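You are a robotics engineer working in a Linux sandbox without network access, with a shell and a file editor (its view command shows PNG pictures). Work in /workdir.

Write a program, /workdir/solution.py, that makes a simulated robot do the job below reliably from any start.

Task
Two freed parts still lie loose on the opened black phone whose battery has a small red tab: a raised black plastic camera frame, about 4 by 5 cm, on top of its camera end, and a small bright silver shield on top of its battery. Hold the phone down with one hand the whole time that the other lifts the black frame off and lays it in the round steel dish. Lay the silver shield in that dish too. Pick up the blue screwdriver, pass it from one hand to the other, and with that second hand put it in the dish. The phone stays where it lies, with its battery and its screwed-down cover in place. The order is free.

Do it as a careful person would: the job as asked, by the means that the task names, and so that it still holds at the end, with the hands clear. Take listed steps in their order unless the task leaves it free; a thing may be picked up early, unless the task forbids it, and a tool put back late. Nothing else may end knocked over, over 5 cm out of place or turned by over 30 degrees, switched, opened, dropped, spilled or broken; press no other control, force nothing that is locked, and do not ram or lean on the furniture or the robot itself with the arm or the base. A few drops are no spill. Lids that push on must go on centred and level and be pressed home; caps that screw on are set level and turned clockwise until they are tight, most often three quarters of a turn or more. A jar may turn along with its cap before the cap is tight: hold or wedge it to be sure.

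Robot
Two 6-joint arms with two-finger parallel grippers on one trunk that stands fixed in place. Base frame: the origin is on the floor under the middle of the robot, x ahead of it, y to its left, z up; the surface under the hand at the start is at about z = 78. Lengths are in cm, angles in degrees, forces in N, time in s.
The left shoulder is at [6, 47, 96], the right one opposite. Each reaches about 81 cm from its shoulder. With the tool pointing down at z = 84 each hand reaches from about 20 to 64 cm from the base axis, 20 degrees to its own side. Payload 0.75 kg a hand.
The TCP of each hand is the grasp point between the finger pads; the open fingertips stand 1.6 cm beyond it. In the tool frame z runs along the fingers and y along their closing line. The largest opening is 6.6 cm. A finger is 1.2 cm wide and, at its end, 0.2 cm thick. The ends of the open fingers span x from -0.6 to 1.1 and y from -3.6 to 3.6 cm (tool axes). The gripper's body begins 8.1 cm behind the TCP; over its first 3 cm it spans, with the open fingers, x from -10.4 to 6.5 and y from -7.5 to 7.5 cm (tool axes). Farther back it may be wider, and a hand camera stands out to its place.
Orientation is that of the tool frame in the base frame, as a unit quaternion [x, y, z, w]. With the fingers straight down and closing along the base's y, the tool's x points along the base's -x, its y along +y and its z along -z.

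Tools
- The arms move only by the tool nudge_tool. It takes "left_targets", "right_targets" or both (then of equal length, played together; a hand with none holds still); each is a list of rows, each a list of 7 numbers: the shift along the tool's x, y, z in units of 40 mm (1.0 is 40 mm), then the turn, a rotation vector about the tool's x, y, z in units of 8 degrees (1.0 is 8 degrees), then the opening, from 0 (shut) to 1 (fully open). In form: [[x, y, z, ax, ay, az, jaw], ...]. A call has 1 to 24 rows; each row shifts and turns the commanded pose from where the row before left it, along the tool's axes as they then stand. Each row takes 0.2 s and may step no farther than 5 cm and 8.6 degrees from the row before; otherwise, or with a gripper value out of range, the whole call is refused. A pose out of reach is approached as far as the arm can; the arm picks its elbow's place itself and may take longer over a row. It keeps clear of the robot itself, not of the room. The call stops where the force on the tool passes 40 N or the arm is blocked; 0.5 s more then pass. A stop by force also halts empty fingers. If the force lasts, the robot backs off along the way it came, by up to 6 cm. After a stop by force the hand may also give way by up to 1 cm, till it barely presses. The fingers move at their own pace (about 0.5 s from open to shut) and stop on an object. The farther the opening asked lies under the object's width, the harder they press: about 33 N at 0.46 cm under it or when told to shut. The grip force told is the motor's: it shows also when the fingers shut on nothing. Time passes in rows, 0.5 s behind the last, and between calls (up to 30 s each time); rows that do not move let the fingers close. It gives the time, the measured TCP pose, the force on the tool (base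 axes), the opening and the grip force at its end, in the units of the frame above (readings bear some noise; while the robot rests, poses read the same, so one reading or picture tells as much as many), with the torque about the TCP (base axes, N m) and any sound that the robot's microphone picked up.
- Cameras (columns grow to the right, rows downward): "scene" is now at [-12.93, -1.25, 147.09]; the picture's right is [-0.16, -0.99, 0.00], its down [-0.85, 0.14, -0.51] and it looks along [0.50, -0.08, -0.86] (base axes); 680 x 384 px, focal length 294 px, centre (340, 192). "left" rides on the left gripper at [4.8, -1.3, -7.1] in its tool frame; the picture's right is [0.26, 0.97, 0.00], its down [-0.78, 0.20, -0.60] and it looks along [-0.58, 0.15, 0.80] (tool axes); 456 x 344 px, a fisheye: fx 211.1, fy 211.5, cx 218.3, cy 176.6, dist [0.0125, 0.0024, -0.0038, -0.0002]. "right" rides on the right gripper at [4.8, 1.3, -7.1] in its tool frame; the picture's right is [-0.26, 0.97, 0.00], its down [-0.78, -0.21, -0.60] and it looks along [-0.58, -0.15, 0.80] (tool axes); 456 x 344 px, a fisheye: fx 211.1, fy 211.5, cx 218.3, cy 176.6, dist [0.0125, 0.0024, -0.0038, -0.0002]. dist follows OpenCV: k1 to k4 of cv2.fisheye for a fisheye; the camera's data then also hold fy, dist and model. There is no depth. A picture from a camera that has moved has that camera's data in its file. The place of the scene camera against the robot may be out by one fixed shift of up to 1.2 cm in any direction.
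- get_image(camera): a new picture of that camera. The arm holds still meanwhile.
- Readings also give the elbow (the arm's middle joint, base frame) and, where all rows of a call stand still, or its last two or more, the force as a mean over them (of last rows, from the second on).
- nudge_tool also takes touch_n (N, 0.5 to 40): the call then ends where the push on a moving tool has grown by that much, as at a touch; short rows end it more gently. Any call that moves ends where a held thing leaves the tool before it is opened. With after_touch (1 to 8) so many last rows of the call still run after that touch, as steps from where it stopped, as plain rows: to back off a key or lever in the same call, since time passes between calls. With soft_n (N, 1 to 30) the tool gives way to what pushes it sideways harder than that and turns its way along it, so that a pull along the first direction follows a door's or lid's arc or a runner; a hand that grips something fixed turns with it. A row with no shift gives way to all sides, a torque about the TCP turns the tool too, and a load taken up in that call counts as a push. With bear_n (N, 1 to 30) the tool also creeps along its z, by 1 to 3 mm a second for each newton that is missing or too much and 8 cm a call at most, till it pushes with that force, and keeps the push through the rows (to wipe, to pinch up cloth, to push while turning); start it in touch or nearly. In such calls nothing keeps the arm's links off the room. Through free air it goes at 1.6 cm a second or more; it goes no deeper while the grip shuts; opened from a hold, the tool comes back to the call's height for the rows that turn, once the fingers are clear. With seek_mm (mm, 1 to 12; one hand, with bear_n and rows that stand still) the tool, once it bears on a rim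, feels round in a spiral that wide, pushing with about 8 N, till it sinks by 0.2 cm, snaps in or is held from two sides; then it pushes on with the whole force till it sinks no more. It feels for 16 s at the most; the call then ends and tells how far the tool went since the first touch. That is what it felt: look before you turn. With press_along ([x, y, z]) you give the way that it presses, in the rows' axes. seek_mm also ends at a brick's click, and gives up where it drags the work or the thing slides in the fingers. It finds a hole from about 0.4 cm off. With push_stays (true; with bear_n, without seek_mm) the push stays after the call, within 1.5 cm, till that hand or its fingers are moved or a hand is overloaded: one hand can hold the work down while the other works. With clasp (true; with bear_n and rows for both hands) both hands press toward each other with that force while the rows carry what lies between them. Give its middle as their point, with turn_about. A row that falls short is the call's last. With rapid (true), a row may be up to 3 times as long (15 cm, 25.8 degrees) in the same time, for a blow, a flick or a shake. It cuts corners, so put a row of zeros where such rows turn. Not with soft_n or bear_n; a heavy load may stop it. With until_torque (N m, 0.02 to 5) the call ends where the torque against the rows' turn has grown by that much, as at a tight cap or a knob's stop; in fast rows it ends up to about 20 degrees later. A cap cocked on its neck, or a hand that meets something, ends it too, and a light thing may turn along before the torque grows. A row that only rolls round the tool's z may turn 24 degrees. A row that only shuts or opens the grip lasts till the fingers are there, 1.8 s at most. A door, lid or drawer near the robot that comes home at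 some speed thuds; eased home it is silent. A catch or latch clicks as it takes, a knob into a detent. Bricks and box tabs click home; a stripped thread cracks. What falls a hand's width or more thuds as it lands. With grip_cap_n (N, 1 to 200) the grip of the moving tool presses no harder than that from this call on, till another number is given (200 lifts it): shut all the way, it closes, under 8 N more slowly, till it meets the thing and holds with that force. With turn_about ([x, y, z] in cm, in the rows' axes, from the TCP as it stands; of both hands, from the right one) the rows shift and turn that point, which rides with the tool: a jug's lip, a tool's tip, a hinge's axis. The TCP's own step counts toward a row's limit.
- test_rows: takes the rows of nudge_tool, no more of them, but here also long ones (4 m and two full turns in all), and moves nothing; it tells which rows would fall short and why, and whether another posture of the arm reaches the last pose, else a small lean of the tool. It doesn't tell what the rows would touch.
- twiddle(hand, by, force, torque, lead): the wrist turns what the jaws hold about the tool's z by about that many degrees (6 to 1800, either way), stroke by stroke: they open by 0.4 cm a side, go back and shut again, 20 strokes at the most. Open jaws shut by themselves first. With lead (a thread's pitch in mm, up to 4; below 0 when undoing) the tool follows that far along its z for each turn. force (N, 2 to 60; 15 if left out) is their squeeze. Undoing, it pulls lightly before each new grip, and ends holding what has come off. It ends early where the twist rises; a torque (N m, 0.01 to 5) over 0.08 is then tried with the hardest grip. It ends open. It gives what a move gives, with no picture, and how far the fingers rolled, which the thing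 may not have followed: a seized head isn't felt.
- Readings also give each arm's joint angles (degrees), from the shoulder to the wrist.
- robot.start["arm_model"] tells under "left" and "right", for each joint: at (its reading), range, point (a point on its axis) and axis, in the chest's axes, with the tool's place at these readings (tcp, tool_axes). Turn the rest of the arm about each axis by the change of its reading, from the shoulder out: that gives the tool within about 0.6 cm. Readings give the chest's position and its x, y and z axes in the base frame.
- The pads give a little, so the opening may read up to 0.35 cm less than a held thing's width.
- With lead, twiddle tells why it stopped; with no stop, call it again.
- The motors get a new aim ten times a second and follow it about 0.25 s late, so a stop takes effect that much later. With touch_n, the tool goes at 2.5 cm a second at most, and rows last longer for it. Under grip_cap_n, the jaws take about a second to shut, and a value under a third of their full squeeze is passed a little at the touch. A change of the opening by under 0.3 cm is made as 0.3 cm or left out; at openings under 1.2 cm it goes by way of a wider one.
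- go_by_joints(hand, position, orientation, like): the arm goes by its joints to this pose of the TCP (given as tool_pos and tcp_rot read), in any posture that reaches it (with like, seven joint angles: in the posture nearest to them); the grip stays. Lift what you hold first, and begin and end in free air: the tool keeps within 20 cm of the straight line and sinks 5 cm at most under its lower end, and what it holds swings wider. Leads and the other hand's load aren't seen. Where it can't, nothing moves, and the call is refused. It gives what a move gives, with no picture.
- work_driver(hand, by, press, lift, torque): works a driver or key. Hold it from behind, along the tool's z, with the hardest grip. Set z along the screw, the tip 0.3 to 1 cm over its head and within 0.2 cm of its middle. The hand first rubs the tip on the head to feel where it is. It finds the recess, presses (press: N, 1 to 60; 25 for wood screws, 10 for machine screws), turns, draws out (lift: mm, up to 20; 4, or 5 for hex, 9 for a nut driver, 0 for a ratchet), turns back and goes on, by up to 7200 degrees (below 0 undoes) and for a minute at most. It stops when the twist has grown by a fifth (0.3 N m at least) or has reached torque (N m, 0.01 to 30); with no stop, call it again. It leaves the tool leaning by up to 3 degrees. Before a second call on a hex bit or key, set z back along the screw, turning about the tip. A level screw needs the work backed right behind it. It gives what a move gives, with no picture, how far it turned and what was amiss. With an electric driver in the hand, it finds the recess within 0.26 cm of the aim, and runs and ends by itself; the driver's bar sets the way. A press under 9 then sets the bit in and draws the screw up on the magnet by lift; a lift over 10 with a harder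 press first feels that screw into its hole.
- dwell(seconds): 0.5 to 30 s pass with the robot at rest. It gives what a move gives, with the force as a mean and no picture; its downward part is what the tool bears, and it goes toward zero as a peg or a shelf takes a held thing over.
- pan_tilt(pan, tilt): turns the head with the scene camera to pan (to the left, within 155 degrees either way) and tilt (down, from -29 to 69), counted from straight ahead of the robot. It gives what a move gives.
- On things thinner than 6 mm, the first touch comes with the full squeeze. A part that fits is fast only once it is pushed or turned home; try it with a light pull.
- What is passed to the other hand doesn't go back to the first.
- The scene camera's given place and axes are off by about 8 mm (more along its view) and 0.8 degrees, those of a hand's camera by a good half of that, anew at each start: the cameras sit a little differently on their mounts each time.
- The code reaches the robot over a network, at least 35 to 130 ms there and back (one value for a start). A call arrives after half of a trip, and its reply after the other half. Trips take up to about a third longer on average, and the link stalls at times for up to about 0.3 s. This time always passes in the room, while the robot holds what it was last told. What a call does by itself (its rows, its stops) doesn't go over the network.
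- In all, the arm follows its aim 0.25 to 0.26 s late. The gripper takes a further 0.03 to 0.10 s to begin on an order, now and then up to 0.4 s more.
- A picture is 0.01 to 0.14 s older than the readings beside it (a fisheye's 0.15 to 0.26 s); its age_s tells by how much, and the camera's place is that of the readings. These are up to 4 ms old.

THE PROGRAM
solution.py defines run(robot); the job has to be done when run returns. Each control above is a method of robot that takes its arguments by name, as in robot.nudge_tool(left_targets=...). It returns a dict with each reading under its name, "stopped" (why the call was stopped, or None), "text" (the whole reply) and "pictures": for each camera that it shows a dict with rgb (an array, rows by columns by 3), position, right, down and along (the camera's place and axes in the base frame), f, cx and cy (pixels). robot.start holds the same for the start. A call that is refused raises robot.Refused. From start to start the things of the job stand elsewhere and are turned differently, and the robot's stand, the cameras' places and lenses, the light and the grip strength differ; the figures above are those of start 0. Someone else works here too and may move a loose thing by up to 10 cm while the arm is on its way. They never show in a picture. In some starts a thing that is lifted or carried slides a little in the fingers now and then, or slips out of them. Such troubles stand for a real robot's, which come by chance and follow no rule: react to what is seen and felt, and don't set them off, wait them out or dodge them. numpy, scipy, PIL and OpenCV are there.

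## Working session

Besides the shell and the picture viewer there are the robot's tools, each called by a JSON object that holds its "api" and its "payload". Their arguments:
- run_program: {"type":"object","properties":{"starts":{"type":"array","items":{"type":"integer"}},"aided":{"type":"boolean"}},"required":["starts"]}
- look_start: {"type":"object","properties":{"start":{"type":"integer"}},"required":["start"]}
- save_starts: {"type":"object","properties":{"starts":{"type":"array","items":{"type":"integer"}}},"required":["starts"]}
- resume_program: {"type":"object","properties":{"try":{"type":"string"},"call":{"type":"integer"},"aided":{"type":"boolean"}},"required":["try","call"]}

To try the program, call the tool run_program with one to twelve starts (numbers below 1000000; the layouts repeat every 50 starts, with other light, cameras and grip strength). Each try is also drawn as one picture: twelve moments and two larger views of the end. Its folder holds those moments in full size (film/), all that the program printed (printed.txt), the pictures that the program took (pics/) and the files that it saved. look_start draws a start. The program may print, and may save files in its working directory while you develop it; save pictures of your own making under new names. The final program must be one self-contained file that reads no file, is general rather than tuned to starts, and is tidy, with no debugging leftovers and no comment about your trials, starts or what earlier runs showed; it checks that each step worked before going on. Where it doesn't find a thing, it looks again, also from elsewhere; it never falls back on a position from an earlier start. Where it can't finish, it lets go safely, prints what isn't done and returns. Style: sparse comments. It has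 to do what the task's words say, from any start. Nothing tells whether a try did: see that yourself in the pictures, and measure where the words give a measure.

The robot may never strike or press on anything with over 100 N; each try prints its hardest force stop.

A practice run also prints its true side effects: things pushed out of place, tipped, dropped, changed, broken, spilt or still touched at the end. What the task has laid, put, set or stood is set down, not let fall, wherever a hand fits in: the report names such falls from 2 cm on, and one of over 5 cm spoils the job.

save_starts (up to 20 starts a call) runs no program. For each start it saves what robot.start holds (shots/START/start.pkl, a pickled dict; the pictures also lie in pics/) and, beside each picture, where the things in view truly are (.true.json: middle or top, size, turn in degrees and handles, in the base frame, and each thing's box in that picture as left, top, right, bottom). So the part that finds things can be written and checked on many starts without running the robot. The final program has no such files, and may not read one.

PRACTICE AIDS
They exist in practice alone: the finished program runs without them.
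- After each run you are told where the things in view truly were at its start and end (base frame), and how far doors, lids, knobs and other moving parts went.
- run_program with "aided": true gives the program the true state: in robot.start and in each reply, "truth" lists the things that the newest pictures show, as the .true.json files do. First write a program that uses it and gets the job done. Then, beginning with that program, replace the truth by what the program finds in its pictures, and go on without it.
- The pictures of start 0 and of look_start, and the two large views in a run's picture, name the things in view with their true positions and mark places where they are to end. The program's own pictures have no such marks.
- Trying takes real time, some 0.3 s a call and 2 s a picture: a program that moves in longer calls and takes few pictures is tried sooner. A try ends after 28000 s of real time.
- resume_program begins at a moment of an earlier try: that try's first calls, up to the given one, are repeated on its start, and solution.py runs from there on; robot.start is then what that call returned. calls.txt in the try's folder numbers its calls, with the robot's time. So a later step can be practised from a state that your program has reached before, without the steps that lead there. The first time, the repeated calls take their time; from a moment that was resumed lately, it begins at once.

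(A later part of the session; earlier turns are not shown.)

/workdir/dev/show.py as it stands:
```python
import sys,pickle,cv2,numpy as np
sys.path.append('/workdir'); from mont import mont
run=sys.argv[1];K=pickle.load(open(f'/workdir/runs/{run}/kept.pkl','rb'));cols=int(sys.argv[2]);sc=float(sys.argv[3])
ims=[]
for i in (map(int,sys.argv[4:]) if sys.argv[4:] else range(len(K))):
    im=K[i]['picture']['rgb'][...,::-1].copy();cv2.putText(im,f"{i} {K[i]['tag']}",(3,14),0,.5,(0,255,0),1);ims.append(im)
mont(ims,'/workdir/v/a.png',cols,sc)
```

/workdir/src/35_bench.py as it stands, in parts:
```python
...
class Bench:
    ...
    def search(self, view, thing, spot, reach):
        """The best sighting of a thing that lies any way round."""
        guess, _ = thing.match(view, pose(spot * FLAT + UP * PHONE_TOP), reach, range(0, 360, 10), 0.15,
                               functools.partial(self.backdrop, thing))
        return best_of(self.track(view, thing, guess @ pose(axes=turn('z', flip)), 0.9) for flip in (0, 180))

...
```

```bash
cd /workdir && cat src/20_phone.py src/22_dish.py src/24_things.py
```

```text
# ---------------------------------------------------------------- the phone

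# The phone's frame lies in the middle of its top face, with x toward the camera end.
PHONE_TOP = TABLE + 0.7
PHONE_SHAPE = (0, 0, 7.33, 3.59, 0.9)
FRAME_SEAT = (4.93, -0.52)
FRAME_SHAPE = (0, 0, 2.85, 2.0, 0.8)
SHIELD_SEAT = (-1.44, -0.02)
SHIELD_SHAPE = (0, 0, 1.81, 0.9, 0)
# Brightness, then middle, half sizes and corner radius, in the order of painting.
PHONE_PATCHES = [
    (0.80, *PHONE_SHAPE), (0.29, 0, 0, 7.15, 3.36, 0.75), (0.45, -7.3, -0.03, 0.2, 0.44, 0),
    (0.16, -0.92, 0, 3.92, 3.33, 0), (0.29, -0.92, 0, 3.72, 3.05, 0.2),
    (0.88, -6.03, 0.55, 0.44, 0.26, 0), (0.58, -5.28, -1.3, 0.22, 0.57, 0),
    (0.55, -3.92, 2.1, 0.39, 0.38, 0), (0.37, -3.85, -0.55, 0.16, 1.8, 0), (0.35, -1.05, 0.05, 1.12, 2.5, 0),
    (0.55, -1.26, 2.72, 0.43, 0.38, 0), (0.46, 0.7, 1.48, 0.19, 1.08, 0), (0.37, 1.2, 1.0, 0.12, 1.6, 0),
    (0.44, 1.85, 1.33, 0.18, 1.23, 0), (0.42, 1.53, -1.91, 0.77, 0.59, 0.3), (0.29, 1.53, -1.91, 0.62, 0.44, 0.2),
    (0.78, 1.5, -1.91, 0.4, 0.21, 0), (0.55, 2.7, -1.78, 0.23, 0.42, 0), (0.88, 4.14, -2.3, 0.89, 0.43, 0.2),
    (0.60, 6.8, -1.24, 0.38, 1.22, 0.1), (0.29, 6.85, -1.24, 0.28, 1.07, 0),
    (0.75, 6.43, 1.8, 0.56, 0.53, 0.2), (0.18, 6.48, 1.78, 0.27, 0.27, 0.27), (0.60, 3.87, 1.93, 0.1, 0.1, 0.1),
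    *[(0.82, x, y, 0.16, 0.16, 0.16) for x, y in ((3.63, 3.08), (5.22, 3.08), (3.6, -3.1), (6.55, -3.1))],
    *[(value, -2.85, y, r, r, r) for y in (2.12, 1.07, -1.02, -2.08) for value, r in ((0.55, 0.37), (0.33, 0.28))]]
PHONE_TRACK = [(-6.5, 3.25), (-6.5, 1.35), (-6.95, 1.03), (-6.95, -0.02),
               (-6.27, -0.57), (-6.27, -1.8), (-6.82, -1.92), (-6.82, -3.25)]


def outside(points, x, y, half_x, half_y, radius):
    """Signed distance from a rounded rectangle."""
    a, b = np.abs(points[..., 0] - x) - half_x + radius, np.abs(points[..., 1] - y) - half_y + radius
    return np.hypot(np.maximum(a, 0), np.maximum(b, 0)) + np.minimum(np.maximum(a, b), 0) - radius


def within(distance, cell):
    return ramp(distance, cell / 2, -cell / 2)


def draw_phone(points, cell, loose_parts=False):
    image = np.full(points.shape[:2], 0.52)
    patches = PHONE_PATCHES
    if loose_parts:
        patches = patches + [(0.26, *FRAME_SEAT, *FRAME_SHAPE[2:]), (0.85, *SHIELD_SEAT, *SHIELD_SHAPE[2:])]
    for value, *shape in patches:
        image += (value - image) * within(outside(points, *shape), cell)
    track = np.full(image.shape, np.inf)
    for a, b in zip(np.array(PHONE_TRACK), np.array(PHONE_TRACK[1:])):
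        along = np.clip((points[..., :2] - a) @ (b - a) / ((b - a) @ (b - a)), 0, 1)
        track = np.minimum(track, norm(points[..., :2] - a - along[..., None] * (b - a), axis=-1))
    return (image + 0.025 / cell * np.clip(1 - track / cell, 0, 1)).astype(np.float32)


def search_phone(view, guess, reach, yaws):
    """The phone's rough pose near a guess, and the quality of the match."""
    cell = 0.25
    template = blur(draw_phone(plane_grid(8, 4.5, cell), cell, True), 1)
    best = (guess, -1)
    for yaw in yaws:
        frame = guess @ pose(axes=turn('z', yaw))
        colour, seen = view.sample(apply(frame, plane_grid(8 + reach, 4.5 + reach, cell)))
        score = correlate(blur(colour.mean(2), 0.8), seen, template)
        _, value, _, (i, j) = cv2.minMaxLoc(score)
        if value > best[1]:
            best = (frame @ pose((i * cell - reach, j * cell - reach, 0)), value)
    return best


def align_phone(view, phone):
    """The camera's pose against the phone, fitted to its fixed markings, and the fit's quality."""
    camera = inv(phone) @ view.camera
    quality = 0
    for cell, sigma, hold in ((0.1, 0.4, 10), (0.1, 0.2, 1), (0.05, 0.09, 0.1)):
        points = plane_grid(7.8, 4.1, cell)
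        model = draw_phone(points, cell)
        fixed = ((outside(points, *PHONE_SHAPE) < max(0.1, sigma))
                 & (outside(points, *FRAME_SEAT, *FRAME_SHAPE[2:]) > 0.3)
                 & (outside(points, *SHIELD_SEAT, *SHIELD_SHAPE[2:]) > 0.25))
        for _ in range(15):
            colour, seen = view.sample(points, camera)
            seen = seen * fixed
            near, wide = (blur(seen, s / cell) + 1e-4 for s in (sigma, 4 * sigma + 0.2))
            use = (seen > 0.5) & (near > 0.6)
            if use.sum() * cell ** 2 < 12:
                return camera, 0
            a, b = (blur(image * seen, sigma / cell) / near - blur(image * seen, (4 * sigma + 0.2) / cell) / wide
                    for image in (colour.mean(2), model))
            quality = np.corrcoef(a[use], b[use])[0, 1]
            a *= b[use].std() / (a[use].std() * max(quality, 0.5) + 1e-6)
            gy, gx = (g[use] for g in np.gradient((a + b) / 2, cell))
            ray = points[use] - camera[:3, 3]
            slope = np.stack([gx, gy, -(gx * ray[:, 0] + gy * ray[:, 1]) / ray[:, 2]], 1)
            jacobian = np.hstack([slope, np.cross(points[use], slope)])
            error = (a - b)[use]
            weighted = jacobian.T / (1 + error ** 2 / (4 * np.mean(error ** 2)))
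            normal = weighted @ jacobian
            damping = hold * 0.01 * np.trace(normal[:2, :2]) * np.diag([0, 0, 0.005, 1, 1, 0.1])
            step = np.linalg.lstsq(normal + damping, weighted @ error, rcond=None)[0]
            camera = pose(step[:3], Rotation.from_rotvec(step[3:]).as_matrix()) @ camera
            if np.abs(step[:3]).max() < 0.003 and np.abs(step[3:]).max() < 4e-4:
                break
    return camera, quality


# ---------------------------------------------------------------- the dish

RIM_RADIUS, RIM_LEVEL = 7.2, TABLE + 4.3
FLOOR_RADIUS, FLOOR_LEVEL = 5.7, TABLE + 0.2


def steel(rgb):
    """1 where the colour is a light grey, 0 on wood and on dark things."""
    return ramp(contrast(rgb, 0, 2), 0.19, 0.06) * ramp(rgb[..., 2], 0.15, 0.3)


def search_dish(view, guess, reach):
    """The middle of the dish's rim near a guess, and the quality of the match."""
    cell = 0.25
    middle = np.array([*guess[:2], RIM_LEVEL])
    template = blur(norm(plane_grid(9, 9, cell), axis=-1) < RIM_RADIUS, 1.5)
    colour, seen = view.sample(middle + plane_grid(9 + reach, 9 + reach, cell))
    _, value, _, (i, j) = cv2.minMaxLoc(correlate(blur(steel(colour), 1), seen, template))
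    return middle + (i * cell - reach, j * cell - reach, 0), value


def align_dish(view, dish):
    """The camera's pose, moved so that the rim fits the picture, and the fit's quality."""
    def moved(x):
        return pose(dish) @ small_move([*x, 0]) @ pose(-dish) @ view.camera

    def outline(x):
        angles = np.linspace(0, 2 * np.pi, 90, endpoint=False)
        a, b = (view.project(dish + RIM_RADIUS * np.stack([np.cos(t), np.sin(t), 0 * t], 1), moved(x))
                for t in (angles, angles + 0.01))
        return a, unit(b - a) @ [[0, -1], [1, 0]]

    image = blur(steel(view.rgb), 1)
    x, quality = fit_outline(image, view.free, outline, np.array([3, 3, 1, 1, 1]), (14, 7, 4), 0.15)
    return moved(x), quality


def dish_inside(radius):
    """Height of the dish's floor and of its wall, which is thought to go on above the rim."""
    return FLOOR_LEVEL + np.maximum(radius - FLOOR_RADIUS, 0) * (RIM_LEVEL - FLOOR_LEVEL) / (RIM_RADIUS - FLOOR_RADIUS)


def dish_outline(radius, margin=0.45):
    """The height that a hand has to keep at a distance from the dish's middle."""
    return np.where(radius < RIM_RADIUS + margin, np.minimum(dish_inside(radius + margin), RIM_LEVEL + margin), PHONE_TOP + margin)


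def dish_clearance(points, dish):
    wall = np.array([RIM_RADIUS - FLOOR_RADIUS, RIM_LEVEL - FLOOR_LEVEL])
    section = np.stack([across(points - dish) - FLOOR_RADIUS, points[:, 2] - FLOOR_LEVEL], 1)
    along = np.clip(section @ wall / (wall @ wall), 0, 1)
    return norm(section - along[:, None] * wall, axis=1).min()


# ---------------------------------------------------------------- the loose things

def blueness(colour):
    return ramp(contrast(colour, 2, 1), 0.03, 0.13) * ramp(contrast(colour, 0, 1), -0.2, -0.1)


def darkness(colour):
    return ramp(colour.mean(-1), 0.5, 0.32) * ramp(contrast(colour, 0, 2), 0.2, 0.12) * (1 - blueness(colour))


def silveriness(colour):
    return np.maximum(colour[..., 2] - 1.5 * np.maximum(colour[..., 0] - colour[..., 2], 0), 0.3)


def standing_out(image, seen, cell):
    """1 just inside a bright patch's edge and -1 just outside it."""
    near, wide = (blur(image * seen, s / cell) / (blur(seen, s / cell) + 1e-4) for s in (0.06, 0.3))
    return np.tanh((near - wide) / 0.015)


class Thing:
    """Something that goes into the dish. Its frame lies in its middle, with x along its length.

    It is found by laying its weights over the evidence in a picture from above.
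    Its grips are rows of: place along x, turn of the hand, width there, and a cost.
    """
    allowance_on_steel = pitch = tilt_cost = 0

    def __init__(self):
        self.pose = self.guess = None
        self.laid = False
        self.tried = collections.Counter()

    def lies(self, where):
        self.pose, self.guess = where, where[:3, 3]

    def spotted(self, sighting):
        """Take a sighting for the thing's pose, if it is good enough."""
        if sighting.score > self.least_score:
            self.lies(sighting.pose)
        return sighting.score > self.least_score

    def body(self):
        _, _, half_x, half_y, radius = self.shape
        x, y = half_x - 0.2 * radius, half_y - 0.2 * radius
        return filled(box((-x, x), (-y, y), (-self.thickness / 2, self.thickness / 2)), 5)

    def match(self, view, guess, reach, yaws, cell, backdrop):
        """The best pose near a guess and its score. backdrop(view, points) tells what else is there."""
        half, reach = cell * np.ceil(np.array([norm(self.body, axis=1).max() + 0.7, reach]) / cell)
        points = apply(guess, plane_grid(half + reach, half + reach, cell))
        colour, seen = view.sample(points)
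        expected, usable = backdrop(view, points)
        seen = (seen * usable).astype(np.float32)
        evidence = (np.dstack(self.evidence(colour, seen, expected, cell)) * seen[..., None]).astype(np.float32)
        best = (guess, -np.inf)
        for yaw in yaws:
            weights = np.dstack(self.weights(plane_grid(half, half, cell) @ turn('z', yaw), cell))
            score = cv2.matchTemplate(evidence, weights.astype(np.float32), cv2.TM_CCORR) * cell ** 2
            _, value, _, (i, j) = cv2.minMaxLoc(score)
            if value > best[1]:
                best = (guess @ pose((i * cell - reach, j * cell - reach, 0), turn('z', yaw)), value)
        return best


class Frame(Thing):
    name, shape, thickness, squeeze, play = 'black frame', FRAME_SHAPE, 0.4, 8, 1.2
    least_score, sure_score, tilt_cost = 0.9, 1.7, 0.03
    grips = [(0, 0, 4.0, 0), (-1, 0, 4.0, 0.4), (1, 0, 4.0, 0.4), (0, 90, 5.7, 1)]
    window, bar = (-0.37, 0, 1.02, 1.68, 0), (1.52, -1.3, 0.86, 0.2, 0)

    def evidence(self, colour, seen, expected, cell):
        dark, model = (blur(darkness(image), 0.08 / cell) for image in (colour, expected))
        return np.maximum(dark - model, 0), np.maximum(model - dark, 0), 1 - np.maximum(dark, model)

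    def weights(self, points, cell):
        edge = outside(points, *self.shape)
        bar = within(outside(points, *self.bar), cell)
        solid = within(edge, cell) - within(outside(points, *self.window), cell)
        return 2 * solid - within(edge - 0.7, cell), 2 * bar, bar - solid


class Shield(Thing):
    name, shape, thickness, squeeze, play = 'silver shield', SHIELD_SHAPE, 0.1, 6, 0.9
    least_score, sure_score, allowance_on_steel = 2.1, 3.2, 0.8
    pitch, tilt_cost = 35, 0.2
    grips = [(0, 0, 1.8, 0), (-0.7, 0, 1.8, 0.4), (0.7, 0, 1.8, 0.4), (0, 90, 3.6, 1)]

    def evidence(self, colour, seen, expected, cell):
        silver = silveriness(colour)
        return standing_out(silver, seen, cell), ramp(silver, 0.45, 0.32)

    def weights(self, points, cell):
        edge = outside(points, *self.shape[:4], 0.6)
        return 2 * within(edge, cell) - within(edge + 0.3, cell) - within(edge - 0.25, cell), -within(edge, cell)


class Driver(Thing):
    name, shape, thickness, squeeze, play = 'blue screwdriver', (0, 0, 4.15, 0.5, 0.5), 1.0, 20, 1.5
    least_score, sure_score = 2.5, 5
    giving_grips, grips = [(2.35, 0, 0.95, 0)], [(-2, 0, 1.0, 0), (-1, 0, 1.0, 0), (0.3, 0, 1.0, 0)]
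    # The handle's radius along its length, the light ring on it, and the end of the shaft.
    profile = np.array([(-4.15, 0.3), (-3.9, 0.52), (0.3, 0.49), (1.05, 0.41), (2, 0.48), (2.9, 0.47), (4.15, 0.22)]).T
    ring, tip = -3.05, 7.05
    body = np.r_[box(np.linspace(-4.1, 3, 6), (-0.3, 0.3), (-0.5, 0.5)), box((5, 6, tip), [0], [0])]

    def evidence(self, colour, seen, expected, cell):
        return blueness(colour), standing_out(silveriness(colour), seen, cell)

    def weights(self, points, cell):
        x, y = points[..., 0], np.abs(points[..., 1])
        edge = np.maximum(y - np.interp(x, *self.profile), np.abs(x) - self.shape[2])
        handle = within(edge, cell) * (1 - within(np.abs(x - self.ring) - 0.08, cell))
        shaft = within(np.maximum(self.shape[2] - x, x - self.tip), cell)
        return 2 * handle - within(edge - 0.6, cell), shaft * (2 * within(y - 0.12, cell) - within(y - 0.24, cell))

    def align(self, view, guess, leeway):
        """Its pose in the air, fitted to the handle's silhouette, and the share of that which agrees."""
        rows, columns = np.indices(view.free.shape)[:, ::2, ::2]
        rays = view.rays(np.dstack([columns, rows]))

        def off_axis(driver):
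            eye, sight = apply(inv(driver), view.camera[:3, 3]), rays @ driver[:3, :3]
            depth = -(sight[..., 1:] @ eye[1:]) / ((sight[..., 1:] ** 2).sum(-1) + 1e-9)
            x = np.clip(eye[0] + depth * sight[..., 0], -3.65, 3.95)
            return norm(np.cross(x[..., None] * [1, 0, 0] - eye, sight), axis=-1) - np.interp(x, *self.profile)

        def moved(x):
            return guess @ small_move([*x[:3], 0, *x[3:]])

        usable = (view.free * (1 - darkness(view.rgb)))[::2, ::2] * (off_axis(guess) < 3 * leeway[0] + 1)
        blue = blueness(view.rgb)[::2, ::2] * usable
        x = np.zeros(5)
        for sigma in (10, 4, 1):
            def misfit(x):
                error = blur(within(off_axis(moved(x)), 0.15) * usable - blue, sigma)[::sigma, ::sigma]
                return np.r_[error.ravel() * sigma, x / leeway]

            x = least_squares(misfit, x, jac=functools.partial(slopes, misfit, leeway / 30), max_nfev=8).x
        drawn = (off_axis(moved(x)) < 0) * usable
        return moved(x), np.minimum(drawn, blue).sum() / max(np.maximum(drawn, blue * (off_axis(moved(x)) < 1)).sum(), 50)


def slopes(function, steps, x):
    here = function(x)
    return np.array([(function(x + step) - here) / step.sum() for step in np.diag(steps)]).T
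```

```bash
cd /workdir && cat src/30_arm.py; cat dev/e23.py; cat build.sh; cat dev/debug.py
```

```text
# ---------------------------------------------------------------- the arms

class Arm:
    """One arm. Its readings are off, so it keeps a correction that the hand camera updates."""

    def __init__(self, robot, name):
        self.robot, self.name = robot, name
        self.side = 1 if name == 'left' else -1
        self.partner = self.exit = None
        model = robot.start['arm_model'][name]
        shoulder, elbow, wrist, tcp = np.array([*(model['point'][i] for i in (1, 3, 5)), model['tcp']])
        self.shoulder = shoulder + robot.start['chest position']
        self.upper, self.fore = norm(elbow - shoulder), norm(wrist - elbow)
        self.wrist = -TIP - UP * norm(tcp - wrist)
        self.slip, self.lean, self.spin = np.zeros(3), np.eye(3), np.eye(3)
        # Each joint stays behind its command by a sag and, along its way, by a friction term.
        self.lag = np.array([[0, 0.15], [-0.68, 1.05], [0.3, 0.45], [0.08, 0.12], [-0.27, 0.25], [0.03, 0.2]])
        self.doubt = np.tile(np.diag([0.03, 0.015]), (6, 1, 1))
        self.read(robot.start)
        self.command = self.reading
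        self.adrift = False
        self.jaw = MAX_OPENING
        self.load = self.held = self.width = None
        self.setbacks = 0
        view = View(robot.start['pictures'][name])
        given = inv(self.reading) @ view.camera
        mount, quality = fit_mount(view, given, self.opening)
        self.mount = mount if quality > 0.6 else given
        say('mount', name, round(quality, 2))  # DEBUG

    # ------------------------------------------------------------ where it is

    def read(self, reply):
        axes = Rotation.from_quat(reply[self.name + '_tcp_rot']).as_matrix()
        self.reading = pose(reply[self.name + '_tool_pos'], axes) @ pose(TIP)
        self.opening = reply[self.name + '_grip_width']
        self.force = np.array(reply.get(self.name + '_mean force', reply[self.name + '_wrist_force']))  # DEBUG

    def note(self, reply):
        """Take in a reply for both arms; raises Trouble if it tells of a stop or a lost load."""
        trouble = reply['stopped']
        for arm in (self, self.partner):
            arm.read(reply)
            if reply['stopped']:
                arm.command = arm.reading
            if arm.load and arm.opening < arm.width - 0.45:
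                trouble = f'the {arm.load.name} slipped out of the {arm.name} hand'
                arm.let_go()
        if trouble:
            raise Trouble(trouble)

    def let_go(self):
        self.load.guess = (self.pose @ self.held)[:3, 3]
        self.load = None

    @property
    def pose(self):
        return pose(self.reading[:3, 3] + self.slip, self.lean @ self.reading[:3, :3] @ self.spin)

    @property
    def place(self):
        return self.pose[:3, 3]

    def points(self):
        """The hand and its load, in the hand's frame."""
        points = hand_points(round(self.opening, 1))
        return np.r_[points, apply(self.held, self.load.body)] if self.load else points

    def space(self):
        return KDTree(apply(self.pose, self.points()))

    def as_read(self, target):
        return pose(target[..., :3, 3] - self.slip, self.lean.T @ target[..., :3, :3] @ self.spin.T)

    def correct(self, true_pose):
        self.slip = true_pose[:3, 3] - self.reading[:3, 3]
        self.lean = Rotation.from_rotvec(np.cross(self.reading[:3, 2], true_pose[:3, 2])).as_matrix()
        self.spin = (self.lean @ self.reading[:3, :3]).T @ true_pose[:3, :3]

    def look(self):
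        self.note(self.robot.dwell(seconds=0.5))
        view = View(self.robot.get_image(camera=self.name)['pictures'][self.name], self.pose @ self.mount)
        for part in hand_parts(self.opening)[:4]:
            hide(view, apply(self.pose, part))
        keep(self.name, view, self)  # DEBUG
        return view

    # ------------------------------------------------------------ its joints

    def joints(self, hand):
        """Waist, upper arm from upright, elbow, and the wrist's roll, bend and roll."""
        x, y, z = (apply(hand, self.wrist) - self.shoulder).T
        out = np.hypot(x, y)
        a, b = self.upper, self.fore
        span = np.clip(np.hypot(out, z), abs(a - b) + 1, a + b - 1e-6)
        at_shoulder, elbow = np.degrees(np.arccos([(a * a + span * span - b * b) / (2 * a * span),
                                                   (span * span - a * a - b * b) / (2 * a * b)]))
        waist, lean = heading((x, y)), heading((z, out)) - at_shoulder
        m = (turn('YZ', 90 - lean - elbow, -waist) @ hand[..., :3, :3] @ turn('y', -90)).T
        return np.array([waist, lean, elbow, heading((-m[0, 2], m[0, 1])),
                         np.degrees(np.arccos(np.clip(m[0, 0], -1, 1))), heading((m[2, 0], m[1, 0]))])

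    def hand_at(self, joints):
        waist, lean, elbow = joints[:3]
        forearm = turn('ZY', waist, lean + elbow - 90)
        axes = forearm @ turn('XYX', *joints[3:]) @ turn('y', 90)
        wrist = self.shoulder + self.upper * turn('ZY', waist, lean)[:, 2] + self.fore * forearm[:, 0]
        return pose(wrist - axes @ self.wrist, axes)

    def effort(self, target):
        """0 where the arm holds the pose at ease, 4 at its limits and infinite beyond them."""
        _, lean, elbow, roll, bend, spin = self.joints(self.as_read(target))
        strain = np.max([0 * lean, (lean - 66) / 12, (56 - elbow) / 32, (elbow - 140) / 20, (abs(roll) - 70) / 60,
                         (35 - bend) / 23, (bend - 105) / 15, (abs(spin) - 145) / 22], axis=0)
        return np.where(strain < 1, 4 * strain ** 2 + (spin / 250) ** 2, np.inf)

    def drawn_in(self, hand):
        out = apply(hand, self.wrist) - self.shoulder
        return shifted(hand, -unit(out) * max(0, norm(out) - (self.upper + self.fore - 1)))

    def path(self, start, end, step):
        """Straight for the fingertips. A wide or strained turn goes the way the joints would turn."""
        first, last = self.joints(start), self.joints(end)
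        length, angle = gap(start, end)
        count = int(np.ceil(max(length / step, angle / 6, np.abs(last - first).max() / 6, 1)))
        path = between(start, end, count)
        if angle > 60 or np.isinf(self.effort(path)).any():
            path[:, :3, :3] = [self.hand_at(joints)[:3, :3] for joints in np.linspace(first, last, count + 1)[1:]]
        return [self.drawn_in(hand) for hand in path]

    def commands(self, path):
        """Poses to command so that the joints, for all their friction, follow the path."""
        anchor = self.joints(self.reading)
        lead = self.joints(self.command) - anchor
        lead = np.clip(lead, self.lag @ [1, -1], self.lag @ [1, 1])
        way = np.zeros(6)
        result = []
        for point in path:
            joints = self.joints(point)
            moving = np.abs(joints - anchor) > 0.06
            way[moving] = np.sign(joints - anchor)[moving]
            lead[moving] = (self.lag[:, 0] + way * self.lag[:, 1])[moving]
            anchor[moving] = joints[moving]
            result.append(self.hand_at(joints + lead))
        return result, way

    def learn_lag(self, before, way):
        after = self.joints(self.reading)
        if self.adrift:
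            self.command = pose(self.hand_at(after + self.lag[:, 0] + way * self.lag[:, 1])[:3, 3], self.command[:3, :3])
            self.doubt[:, 0, 0] += 0.05
            self.adrift = False
            return
        lag = np.clip(self.joints(self.command) - after, -3, 3)
        stuck = (lag - self.lag[:, 0]) * way > self.lag[:, 1] + 0.2
        for j in np.flatnonzero(((after - before) * way > 0.15) | stuck & (way != 0)):
            row = np.array([1, way[j]])
            self.doubt[j] += np.diag([0.003, 0.0005])
            gain = self.doubt[j] @ row / (row @ self.doubt[j] @ row + 0.06)
            self.lag[j] += gain * (lag[j] - row @ self.lag[j])
            self.doubt[j] -= np.outer(gain, row @ self.doubt[j])

    # ------------------------------------------------------------ moving

    def play(self, commands, rest=0, **options):
        poses = [self.command]
        for goal in commands:
            length, angle = gap(poses[-1], goal)
            poses.extend(between(poses[-1], goal, int(np.ceil(max(length / 4.4, angle / 8.2, 1)))))
        poses += poses[-1:] * rest
        for first in range(0, len(poses) - 1, 24):
            part = poses[first:first + 25]
            tools = [p @ pose(-TIP) for p in part]
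            rows = [[*(inv(a) @ b)[:3, 3] / 4, *twist(a, b) / 8, self.jaw / MAX_OPENING] for a, b in zip(tools, tools[1:])]
            try:
                reply = self.robot.nudge_tool(**{self.name + '_targets': np.round(rows, 5).tolist()}, **options)
            except self.robot.Refused as refusal:
                raise Trouble(f'a move was refused: {refusal}') from refusal
            self.command = part[-1]
            self.note(reply)
            if 'as far as the arm can' in reply['text']:
                self.command = self.reading
                raise Trouble(f'the {self.name} arm fell short')

    def move(self, *targets, step=2.5, free=True):
        """Through the targets, to the last one. In free air it learns the joints' lag."""
        path = [self.reading]
        for target in targets:
            path += self.path(path[-1], self.drawn_in(self.as_read(target)), step)
        before = self.joints(self.reading)
        commands, way = self.commands(path[1:])
        self.play(commands, rest=2)
        say('move', self.name, 'to', targets[-1][:3, 3], 'off', self.place - targets[-1][:3, 3], round(gap(self.pose, targets[-1])[1], 1), 'F', self.force, 'w', self.opening, 'effort', self.effort(targets[-1]).round(2))  # DEBUG
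        if free:
            self.learn_lag(before, way)

    def back_out(self):
        """Leave a tight place the way it came."""
        way, self.exit = self.exit, None
        if way is not None:
            self.move(way, step=0.8)

    def settle(self, target, within=0.25, step=1.0):
        """Move to a target, and again while the fingertips are off it."""
        aim = target
        for attempt in range(4):
            self.move(aim, step=step)
            error = self.place - target[:3, 3]
            if across(error) < within and abs(error[2]) < 2 * within:
                return
            if attempt:
                aim = shifted(aim, -0.8 * error)

    def leaning(self, hand, angle):
        """Shoulder and elbow turned on as a load from above would turn them: about 5 N a degree."""
        return self.hand_at(self.joints(hand) + angle * np.array([0, 1, 0.3, 0, 0, 0]))

    def touch_down(self, target):
        """Lower the fingertips to a surface near the target's height, until they bear on it lightly."""
        self.move(raised(target, 0.05), step=0.3, free=False)
        for _ in range(5):
            before = self.place[2]
            self.play([self.leaning(self.command, share) for share in (0.25, 0.5)], rest=1)
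            say('press', self.name, self.place - target[:3, 3], 'F', self.force)  # DEBUG
            if before - self.place[2] < 0.2:
                return
        raise Trouble('the fingertips met nothing')

    def keep_pressing(self, force):
        way = unit(self.leaning(self.reading, 1)[:3, 3] - self.reading[:3, 3]) @ self.reading[:3, :3]
        self.adrift = True
        self.play([], 5, bear_n=force, push_stays=True, press_along=way.round(4).tolist())
        say('bear', self.name, self.place, self.force)  # DEBUG

    def set_jaw(self, opening, squeeze=20):
        self.jaw = float(np.clip(opening, 0, MAX_OPENING))
        for _ in range(4):
            before = self.opening
            self.play([], 4, grip_cap_n=squeeze)
            if abs(self.opening - self.jaw) < 0.2 or abs(self.opening - before) < 0.05:
                break
        say('jaw', self.name, opening, self.opening)  # DEBUG

    def grasp(self, thing, held, width):
        """Shut on a thing and check that the fingers stop at its width."""
        with contextlib.suppress(Trouble):
            self.set_jaw(0, thing.squeeze)
        if not -0.3 < self.opening - width < 0.45:
            found = self.opening
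            self.set_jaw(width + 1.2)
            raise Trouble(f'the {self.name} hand missed the {thing.name} (opening {found} cm)')
        self.load, self.held, self.width, self.setbacks = thing, held, self.opening, 0
        thing.pose = None
        thing.tried.clear()




def _only_shield(self):
    self.survey()
    self.bench.frame.lies(self.bench.resting(self.bench.frame, self.bench.phone @ pose((*FRAME_SEAT, 0))))
    arm = self.fetch(self.bench.shield)
    arm.move(pose(self.bench.dish * FLAT + (-8.5 * (1 if DROP == 'near' else 0), -8.5 * (DROP == 'side'), 90), arm.pose[:3, :3]))
    w = arm.width
    arm.let_go()
    arm.set_jaw(w + 1.5)
    self.persist(functools.partial(self.deliver, self.bench.shield), 6)
    self.persist(self.tidy_up, 3)
DROP = 'near'
Job.run = _only_shield
#!/bin/bash
# build.sh [experiment.py] : debug build;  build.sh final : without debugging lines
cd /workdir
if [ "$1" = final ]; then cat src/*.py | grep -v '# DEBUG$' > solution.py
else cat src/*.py $1 dev/debug.py > solution.py; fi
python3 -m py_compile solution.py
import pickle
np.set_printoptions(precision=2, suppress=True, linewidth=250)
LOGF = []
KEPT = []
def say(*a):
    LOGF.append(' '.join(str(x) for x in a))
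def keep(tag, view, arm=None):
    KEPT.append(dict(truth=dict(SPY.truth), tag=tag, picture=view.picture, camera=view.camera, line=len(LOGF), **({} if arm is None else dict(reading=arm.reading, pose=arm.pose, mount=arm.mount, opening=arm.opening))))
    say('pic', len(KEPT) - 1, tag)
def angles(h):
    e=Rotation.from_matrix(h[:3,:3]).as_euler('ZXY',degrees=True); return np.array([e[0],(180-e[2]+180)%360-180,e[1]]).round().astype(int)
def verdict(bench, thing, guess):
    t = SPY.truth.get({'black frame': 'camera frame', 'silver shield': 'shield can'}.get(thing.name, thing.name))
    ref = SPY.truth.get('steel parts dish' if bench.in_dish(guess[:3, 3]) else 'opened phone')
    if not t or not ref: return ''
    mine = apply(guess, (1.45 * (thing is bench.driver), 0, 0)) - FLAT * (bench.dish if bench.in_dish(guess[:3, 3]) else bench.phone[:3, 3])
    return 'ERR %s yaw %d (tilt %s)' % (mine - (t['centre'] - FLAT * ref['centre']), (heading(guess[:3, 0]) - t['yaw'] - 90 * (-1 if thing is bench.driver else 1) + 90) % 360 - 90, t['tilt'])
class Spy:
    def __init__(s, robot): s.r = robot; s.n = 0; s.truth = {}; s.up(robot.start)
    def up(s, r):
        for t in r.get('truth') or []: s.truth[t['name']] = t
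    def __getattr__(s, k):
        f = getattr(s.r, k)
        if k in ('start', 'Refused'): return f
        def g(**a):
            r = f(**a); s.n += 1; s.up(r); s.last = r
            ex = [l for l in r['text'].split('\n') if not l.startswith(('left_', 'right_', 'time', 'chest', 'head pan', 'taken', 'left joints', 'right joints', 'truth'))]
            if ex: say('   [call %d]' % s.n, k, ' / '.join(ex)[:300])
            return r
        return g
_run = run
def run(robot):
    global SPY
    SPY = Spy(robot)
    global say
    def say(*a): LOGF.append('%3d ' % SPY.n + ' '.join(str(x) for x in a))
    try:
        _run(SPY)
    finally:
        open('log.txt', 'w').write('\n'.join(LOGF) + '\n')
        pickle.dump(KEPT, open('kept.pkl', 'wb'))
```

```bash
cd /workdir && head -45 runs/040_start18/log.txt | cut -c1-200; rm -f v/a.png; python3 dev/show.py runs/040_start18 3 1 13 14 15 16 17 18
```

```text
  0 mount left 0.98
  0 mount right 0.95
  1 move left to [ 28.  30. 100.] off [0.   0.11 0.34] 1.1 F [10.2  -9.25  5.52] w 6.59 effort 0.02
  2 move right to [ 28. -30. 100.] off [-0.18 -0.11  0.44] 1.2 F [9.61 8.57 3.29] w 6.59 effort 0.02
  4 pic 0 scene
  4 survey [37.25  5.25 78.7 ] 1.0 0.8574520349502563 [59.   5.  82.3] 0.7894598841667175
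  5 jaw left 6.6 6.59
  6 move left to [36.39  4.39 85.  ] off [-0.07  0.1  -0.01] 0.3 F [-13.12  19.04  -1.42] w 6.59 effort 0.0
  8 pic 1 left
  8 phone quality 0.96
  8 fix left shift [ 0.   -0.   -0.02] [-0.22 -0.19 -1.57] slip [ 0.   -0.   -0.02] at [ 0.34 -0.57  6.28] phone [35.98  5.03]
  8 track silver shield [34.52  4.98 78.75] 1 up [0. 0.] score 3.77 ERR [ 0.05 -0.05 -0.05] yaw 1 (tilt 0)
  8 track silver shield [34.52  4.98 78.75] -179 up [0. 0.] score 3.77 ERR [ 0.05 -0.05 -0.05] yaw 181 (tilt 0)
  8 grasp left silver shield 0.5 Grasp(x=0, yaw=0, pitch=35, width=1.8, opening=3.6, way_out=array([0., 0., 1.]))
  9 move left to [34.92  4.99 84.98] off [-0.07 -0.   -0.41] 0.4 F [  7.49 -18.62  -4.83] w 3.59 effort 0.14
 11 pic 2 left
 11 phone quality 0.95
 11 fix left shift [ 0.03 -0.24  0.12] [-1.03 -0.03  0.32] slip [ 0.03 -0.24  0.1 ] at [-1.11 -0.25  5.99] phone [35.98  5.03]
 11 track silver shield [34.52  4.98 78.75] -1 up [0. 0.] score 3.71 ERR [ 0.05 -0.05 -0.05] yaw -1 (tilt 0)
 12 move left to [34.92  4.97 81.48] off [-0.07 -0.06  0.12] 0.1 F [ 0.64 -4.84  4.97] w 3.59 effort 0.15
 14 pic 3 left
 14 phone quality 0.95
 14 fix left shift [-0.02 -0.04  0.  ] [ 0.27 -0.12 -0.05] slip [ 0.01 -0.28  0.11] at [-1.16 -0.09  2.86] phone [35.98  5.03]
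 14 track silver shield [34.59  4.98 78.75] 1 up [0. 0.] score 3.63 ERR [ 0.12 -0.05 -0.05] yaw 1 (tilt 0)
 15 move left to [34.99  4.99 80.28] off [-0.03  0.11 -0.02] 0.3 F [-6.71 15.28  3.85] w 3.59 effort 0.16
 17 pic 4 left
 17 phone quality 0.94
 17 fix left shift [-0.   -0.01 -0.03] [-0.02  0.04 -0.14] slip [ 0.01 -0.29  0.08] at [-1.    0.05  1.55] phone [35.98  5.03]
 17 track silver shield [34.59  4.98 78.75] 0 up [0. 0.] score 3.53 ERR [ 0.12 -0.05 -0.05] yaw 0 (tilt 0)
 18 move left to [34.99  4.98 80.08] off [-0.1   0.03 -0.14] 0.1 F [  5.5  -16.33  -5.99] w 2.65 effort 0.16
 19 move left to [34.99  4.98 79.03] off [ 0.01  0.04 -0.02] 0.3 F [-0.05 -2.39  5.03] w 2.65 effort 0.16
 20 press left [0.02 0.04 0.  ] F [-0.1 -3.8  8.2]
 22 pic 5 left
 24 jaw left 0 1.76
 25 move left to [35.1   5.09 85.  ] off [-0.03  0.09 -0.23] 0.3 F [-1.15  3.38 -9.2 ] w 1.76 effort 0.14
 26 move left to [49.23  4.78 90.  ] off [-0.18  0.09 -0.15] 0.6 F [-13.65  17.93  -1.44] w 1.76 effort 0.07
 27 jaw left 3.26 3.24
 28 jaw left 6.6 6.55
 29 move left to [47.21  6.28 85.  ] off [-0.14 -0.05  0.01] 0.4 F [-17.7   16.26  -1.  ] w 6.55 effort 0.0
 31 pic 6 left
 31 phone quality 0
 31 phone quality 0
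 31 dish quality 0.89 0.95 dz -0.39 [ 0.73 -0.34 -0.19]
 31 fix left slip [ 0.01 -0.29 -0.32] dish [57.13  5.01 82.3 ]
 31 track silver shield [48.15  5.04 78.05] 7 up [0. 0.] score 3.09 ERR [ 0.07 -0.4  -0.05] yaw 2 (tilt 180)Traceback (most recent call last):
  File "/workdir/dev/show.py", line 3, in <module>
    run=sys.argv[1];K=pickle.load(open(f'/workdir/runs/{run}/kept.pkl','rb'));cols=int(sys.argv[2]);sc=float(sys.argv[3])
                                  ~~~~^^^^^^^^^^^^^^^^^^^^^^^^^^^^^^^^^^^^^^
FileNotFoundError: [Errno 2] No such file or directory: '/workdir/runs/runs/040_start18/kept.pkl'
```

```bash
cd /workdir && sed -n 45,64p runs/040_start18/log.txt | cut -c1-200; rm -f v/a.png; python3 dev/show.py 040_start18 3 1 13 14 15 16 17 18
```

```text
 31 track silver shield [48.15  5.04 78.05] 7 up [0. 0.] score 3.09 ERR [ 0.07 -0.4  -0.05] yaw 2 (tilt 180)
 31 track silver shield [48.15  5.04 78.05] -173 up [0. 0.] score 3.09 ERR [ 0.07 -0.4  -0.05] yaw 181 (tilt 180)
 32 move left to [56.08  6.14 85.  ] off [-0.19 -0.22 -0.17] 0.3 F [-18.96  15.2    0.86] w 6.55 effort 0.08
 34 pic 7 left
 34 dish quality 0.86 0.93 dz 0.03 [-0.5   0.53  0.29]
 34 fix left slip [ 0.01 -0.29 -0.28] dish [57.51  4.84 82.3 ]
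 34 track silver shield [53.45  2.16 78.75] 132 up [0.08 0.37] score 1.63 ERR [ 5.55 -3.08  0.65] yaw 127 (tilt 180)
 34 track silver shield [53.45  2.16 78.75] -48 up [-0.08 -0.37] score 1.63 ERR [ 5.55 -3.08  0.65] yaw -52 (tilt 180)
 35 move left to [47.05 15.11 85.  ] off [-0.15 -0.03 -0.26] 0.6 F [ 18.81 -14.88  -2.97] w 6.55 effort 0.0
 37 pic 8 left
 37 phone quality 0.95
 37 fix left shift [-0.34  0.63  0.18] [ 0.33 -0.7   0.32] slip [-0.33  0.34 -0.1 ] at [10.76 10.51  6.23] phone [35.98  5.03]
 37 track silver shield [54.43  6.04 78.25] 58 up [0. 0.] score 0.49 ERR [6.52 0.8  0.15] yaw 53 (tilt 180)
 37 track silver shield [54.43  6.04 78.25] -122 up [0. 0.] score 0.49 ERR [6.52 0.8  0.15] yaw 233 (tilt 180)
 38 move left to [38.39  6.44 85.  ] off [-0.    0.03 -0.11] 0.4 F [-15.33  18.89  -1.23] w 6.55 effort 0.01
 40 pic 9 left
 40 phone quality 0.94
 40 fix left shift [ 0.24 -0.14  0.08] [0.15 0.21 0.13] slip [-0.09  0.2  -0.03] at [2.68 1.24 6.28] phone [35.98  5.03]
 40 track silver shield [36.21  0.24 78.4 ] 65 up [0.19 0.01] score 0.3 ERR [-11.86  -5.2    0.3 ] yaw 60 (tilt 180)
 40 track silver shield [36.21  0.24 78.4 ] -115 up [-0.19 -0.01] score 0.3 ERR [-11.86  -5.2    0.3 ] yaw 240 (tilt 180)
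```

View /workdir/v/a.png

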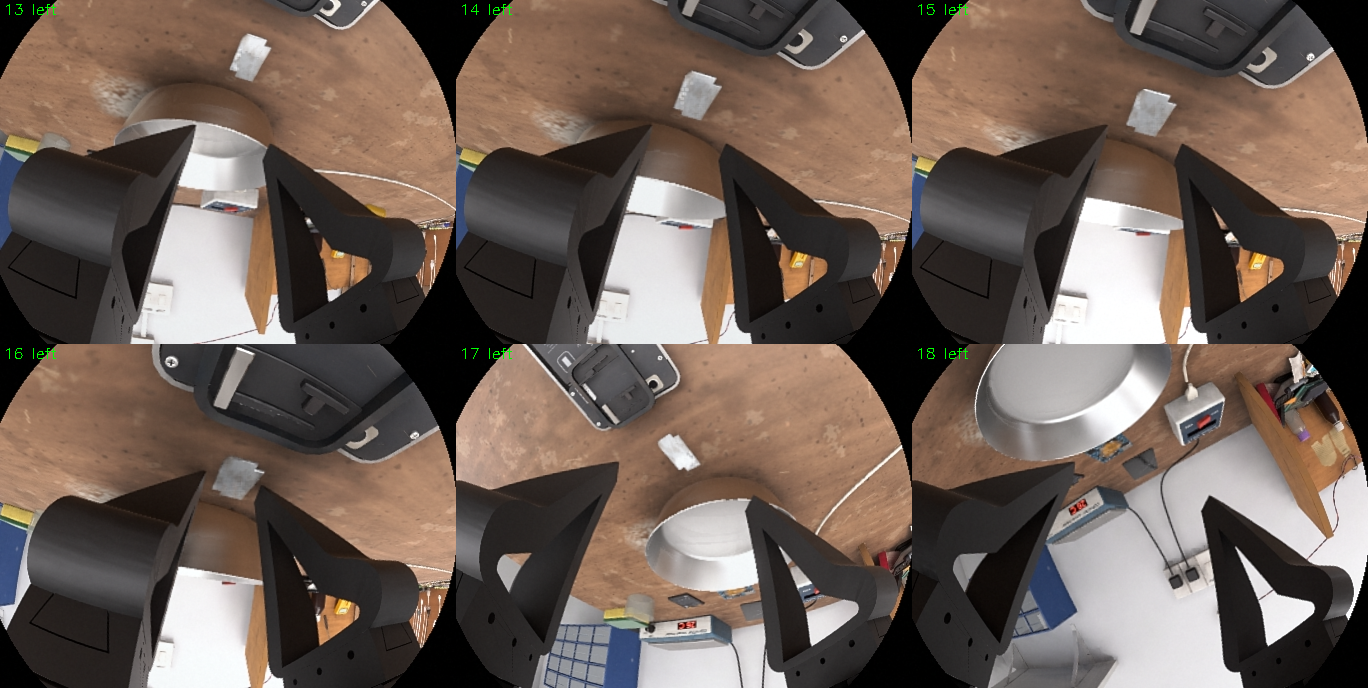

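```bash
cd /workdir && grep -h "missed" runs/0[2-4]*/log.txt | sed 's/^ *[0-9]* //' | sort | uniq -c | sort -rn | head -30
python3 - <<'E'
import glob,re,numpy as np
rows=[]
for f in sorted(glob.glob('runs/0[2-4]*/log.txt')):
    first={}
    for l in open(f):
        m=re.search(r'fix (\w+) shift \[(.*?)\] \[(.*?)\] slip \[(.*?)\] at \[(.*?)\]',l)
        if m:
            s,t,sl,at=[np.array(m.group(i).split(),float) for i in (2,3,4,5)]
            rows.append((f,m.group(1) not in first,np.hypot(*s[:2]),s[2],np.linalg.norm(t),np.hypot(*t[:2]),np.hypot(*sl[:2]),sl[2],np.hypot(*at[:2])))
            first[m.group(1)]=1
a=np.array([r[1:] for r in rows],float)
print(len(a))
for name,sel in (('first',a[:,0]==1),('later',a[:,0]==0)):
    print(name,'xy, dz, ang, lean, slipxy, slipz, dist'); print(np.percentile(np.abs(a[sel,1:]),[50,90,99,99.8,100],axis=0).round(2))
for r in rows:
    if r[4]>6 or abs(r[3])>1.3 or (r[2]>2): print(r[0],r[1],np.round(r[2:],2))
E
```

```text
      1 TROUBLE the right hand missed the black frame (opening 5.13 cm)
      1 TROUBLE the right hand missed the black frame (opening 4.68 cm)
      1 TROUBLE the left hand missed the silver shield (opening 2.46 cm)
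      1 TROUBLE the left hand missed the silver shield (opening 0.0 cm)
641
first xy, dz, ang, lean, slipxy, slipz, dist
[[ 0.    0.14  3.87  2.28  0.    0.14  5.95]
 [ 1.2   0.38  6.36  4.42  1.2   0.38  7.5 ]
 [ 1.77  0.77 10.77  5.24  1.77  0.77 12.9 ]
 [ 2.73  0.91 10.81  5.39  2.73  0.91 12.96]
 [ 2.98  0.95 10.83  5.42  2.98  0.95 12.98]]
later xy, dz, ang, lean, slipxy, slipz, dist
[[8.000e-02 3.000e-02 5.800e-01 4.800e-01 4.000e-01 1.300e-01 1.670e+00]
 [4.800e-01 3.300e-01 2.040e+00 1.830e+00 2.230e+00 3.700e-01 6.680e+00]
 [9.700e-01 8.400e-01 4.080e+00 3.790e+00 3.270e+00 8.800e-01 1.348e+01]
 [1.380e+00 1.050e+00 1.000e+01 9.930e+00 3.330e+00 1.140e+00 1.501e+01]
 [1.400e+00 5.940e+00 3.586e+01 3.585e+01 3.460e+00 5.940e+00 1.512e+01]]
runs/022_start8/log.txt False [ 0.17  0.42 10.49 10.47  0.34 -0.3   2.57]
runs/028_start9/log.txt True [ 0.    0.09 10.77  4.82  0.    0.09  2.62]
runs/029_start10/log.txt True [0.   0.11 6.5  5.19 0.   0.11 6.71]
runs/029_start14/log.txt True [1.23 0.48 7.43 3.94 1.23 0.48 7.03]
runs/029_start2/log.txt True [ 1.11 -0.25  7.33  3.12  1.11 -0.25  5.34]
runs/029_start31/log.txt True [2.98 0.42 3.48 3.33 2.98 0.42 7.26]
runs/031_start10/log.txt True [0.   0.08 6.57 5.21 0.   0.08 6.75]
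runs/031_start20/log.txt True [ 0.46 -0.07  6.26  1.07  0.46 -0.07  6.37]
runs/031_start22/log.txt True [0.22 0.29 6.03 2.72 0.22 0.29 6.45]
runs/031_start23/log.txt True [ 1.72 -0.14  7.55  2.81  1.72 -0.14  7.22]
runs/031_start24/log.txt True [1.62 0.26 8.89 4.38 1.62 0.26 6.97]
runs/031_start27/log.txt True [ 0.   -0.07  7.99  2.28  0.   -0.07  4.6 ]
runs/031_start27/log.txt True [ 1.25 -0.76  7.74  3.4   1.25 -0.76  5.8 ]
runs/039_start9/log.txt True [ 0.    0.1  10.83  4.53  0.    0.1   2.42]
runs/040_start18/log.txt False [ 0.   -5.94 35.86 35.85  0.18 -5.94 13.99]
```

```bash
cd /workdir && grep -n "fix" runs/022_start8/log.txt | cut -c1-170 | head -20
cat > dev/cred.py <<'E'
import glob,pickle,sys,numpy as np
rows=[]
for f in sorted(glob.glob('/workdir/runs/0[23][0-9]_*/kept.pkl')):
    if int(f.split('/')[3][:3])<28: continue
    for k in pickle.load(open(f,'rb')):
        if 'reading' in k:
            r,p=k['reading'],k['pose']
            rows.append((f.split('/')[3],np.degrees(np.arccos(min(1,r[2,:3]@p[2,:3]))),p[2,3]-r[2,3]))
a=np.array([r[1:] for r in rows])
print(len(a),np.percentile(np.abs(a),[50,90,99,100],axis=0).round(2))
print(sorted(rows,key=lambda r:-r[1])[:5])
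E
python3 dev/cred.py
```

```text
11:  8 fix left shift [ 0.    0.   -0.33] [-3.55 -1.79  1.18] slip [ 0.    0.   -0.33] at [ 8.87 -0.01  6.02] phone [35.7  10.27]
17: 11 fix left slip [ 0.   0.  -0.2] dish [57.43  9.9  82.3 ]
23: 15 fix right shift [ 0.    0.06 -0.05] [-0.55 -0.49 -3.49] slip [ 0.    0.06 -0.05] at [-6.07 -1.86  6.15] phone [35.7  10.27]
27: 18 fix right shift [0.01 0.09 0.01] [0.29 0.07 0.05] slip [ 0.01  0.15 -0.04] at [-5.97 -1.92  2.64] phone [35.7  10.27]
37: 26 fix left shift [-0.16 -0.29  0.03] [-0.39 -1.99 -0.02] slip [-0.16 -0.29 -0.17] at [ 5.07 -0.65  5.56] phone [35.7  10.27]
42: 29 fix left shift [-0.1   0.06 -0.07] [ 0.17 -0.03  0.36] slip [-0.26 -0.23 -0.24] at [ 5.36 -0.45  2.44] phone [35.7  10.27]
47: 32 fix left shift [ 0.01 -0.02 -0.04] [-0.7   0.17 -0.03] slip [-0.25 -0.25 -0.28] at [ 5.45 -0.45  1.22] phone [35.7  10.27]
59: 43 fix left slip [-0.25 -0.25 -0.72] dish [70.53 16.37 82.3 ]
126: 96 fix left shift [-0.07  0.16  0.42] [  0.23 -10.47  -0.61] slip [-0.33 -0.09 -0.3 ] at [2.5  0.59 6.67] phone [35.7  10.27]
133: 99 fix left shift [ 0.24 -0.14 -0.11] [-1.96 -0.51 -0.59] slip [-0.09 -0.23 -0.42] at [-0.46 -0.13  6.01] phone [35.7  10.27]
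138:102 fix left shift [-0.12  0.07 -0.01] [0.61 0.2  0.41] slip [-0.21 -0.16 -0.42] at [-0.8   0.06  2.63] phone [35.7  10.27]
143:105 fix left shift [ 0.01  0.01 -0.  ] [-0.11  0.13  0.24] slip [-0.21 -0.15 -0.43] at [-0.75 -0.11  1.37] phone [35.7  10.27]
157:118 fix left shift [-0.04  0.61  0.03] [ 0.12 -1.04 -0.31] slip [-0.24  0.46 -0.4 ] at [-0.96 -0.27  6.28] phone [35.7  10.27]
164:121 fix left shift [-0.   -0.04  0.01] [-0.79  0.28 -0.05] slip [-0.25  0.42 -0.39] at [-0.88  0.83  5.8 ] phone [35.7  10.27]
169:124 fix left shift [-0.1  -0.01  0.02] [0.21 0.21 0.27] slip [-0.35  0.41 -0.37] at [-0.98  1.01  2.62] phone [35.7  10.27]
174:127 fix left shift [-0.01  0.   -0.02] [-0.1   0.08  0.12] slip [-0.36  0.42 -0.4 ] at [-0.79  0.78  1.48] phone [35.7  10.27]
258:209 fix left slip [-0.36  0.42 -0.06] dish [57.83 11.1  82.3 ]
267:214 fix right slip [ 0.01  0.15 -0.35] dish [57.02  9.   82.3 ]
277:220 fix left slip [-0.36  0.42 -0.14] dish [56.96 10.8  82.3 ]
283:223 fix left slip [-0.36  0.42 -0.22] dish [56.66 10.54 82.3 ]
1425 [[ 2.64  0.19]
 [ 5.21  0.53]
 [ 8.56  0.92]
 [10.78  1.14]]
[('039_start9', np.float64(10.775371342105782), np.float64(0.10057382327103426)), ('028_start9', np.float64(10.317029747854994), np.float64(0.09940105559924461)), ('028_start9', np.float64(9.878285234906905), np.float64(0.08768303089330232)), ('028_start9', np.float64(9.717306654862274), np.float64(-0.014708428342018465)), ('028_start9', np.float64(9.34158856717918), np.float64(0.07691056402026675))]
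```

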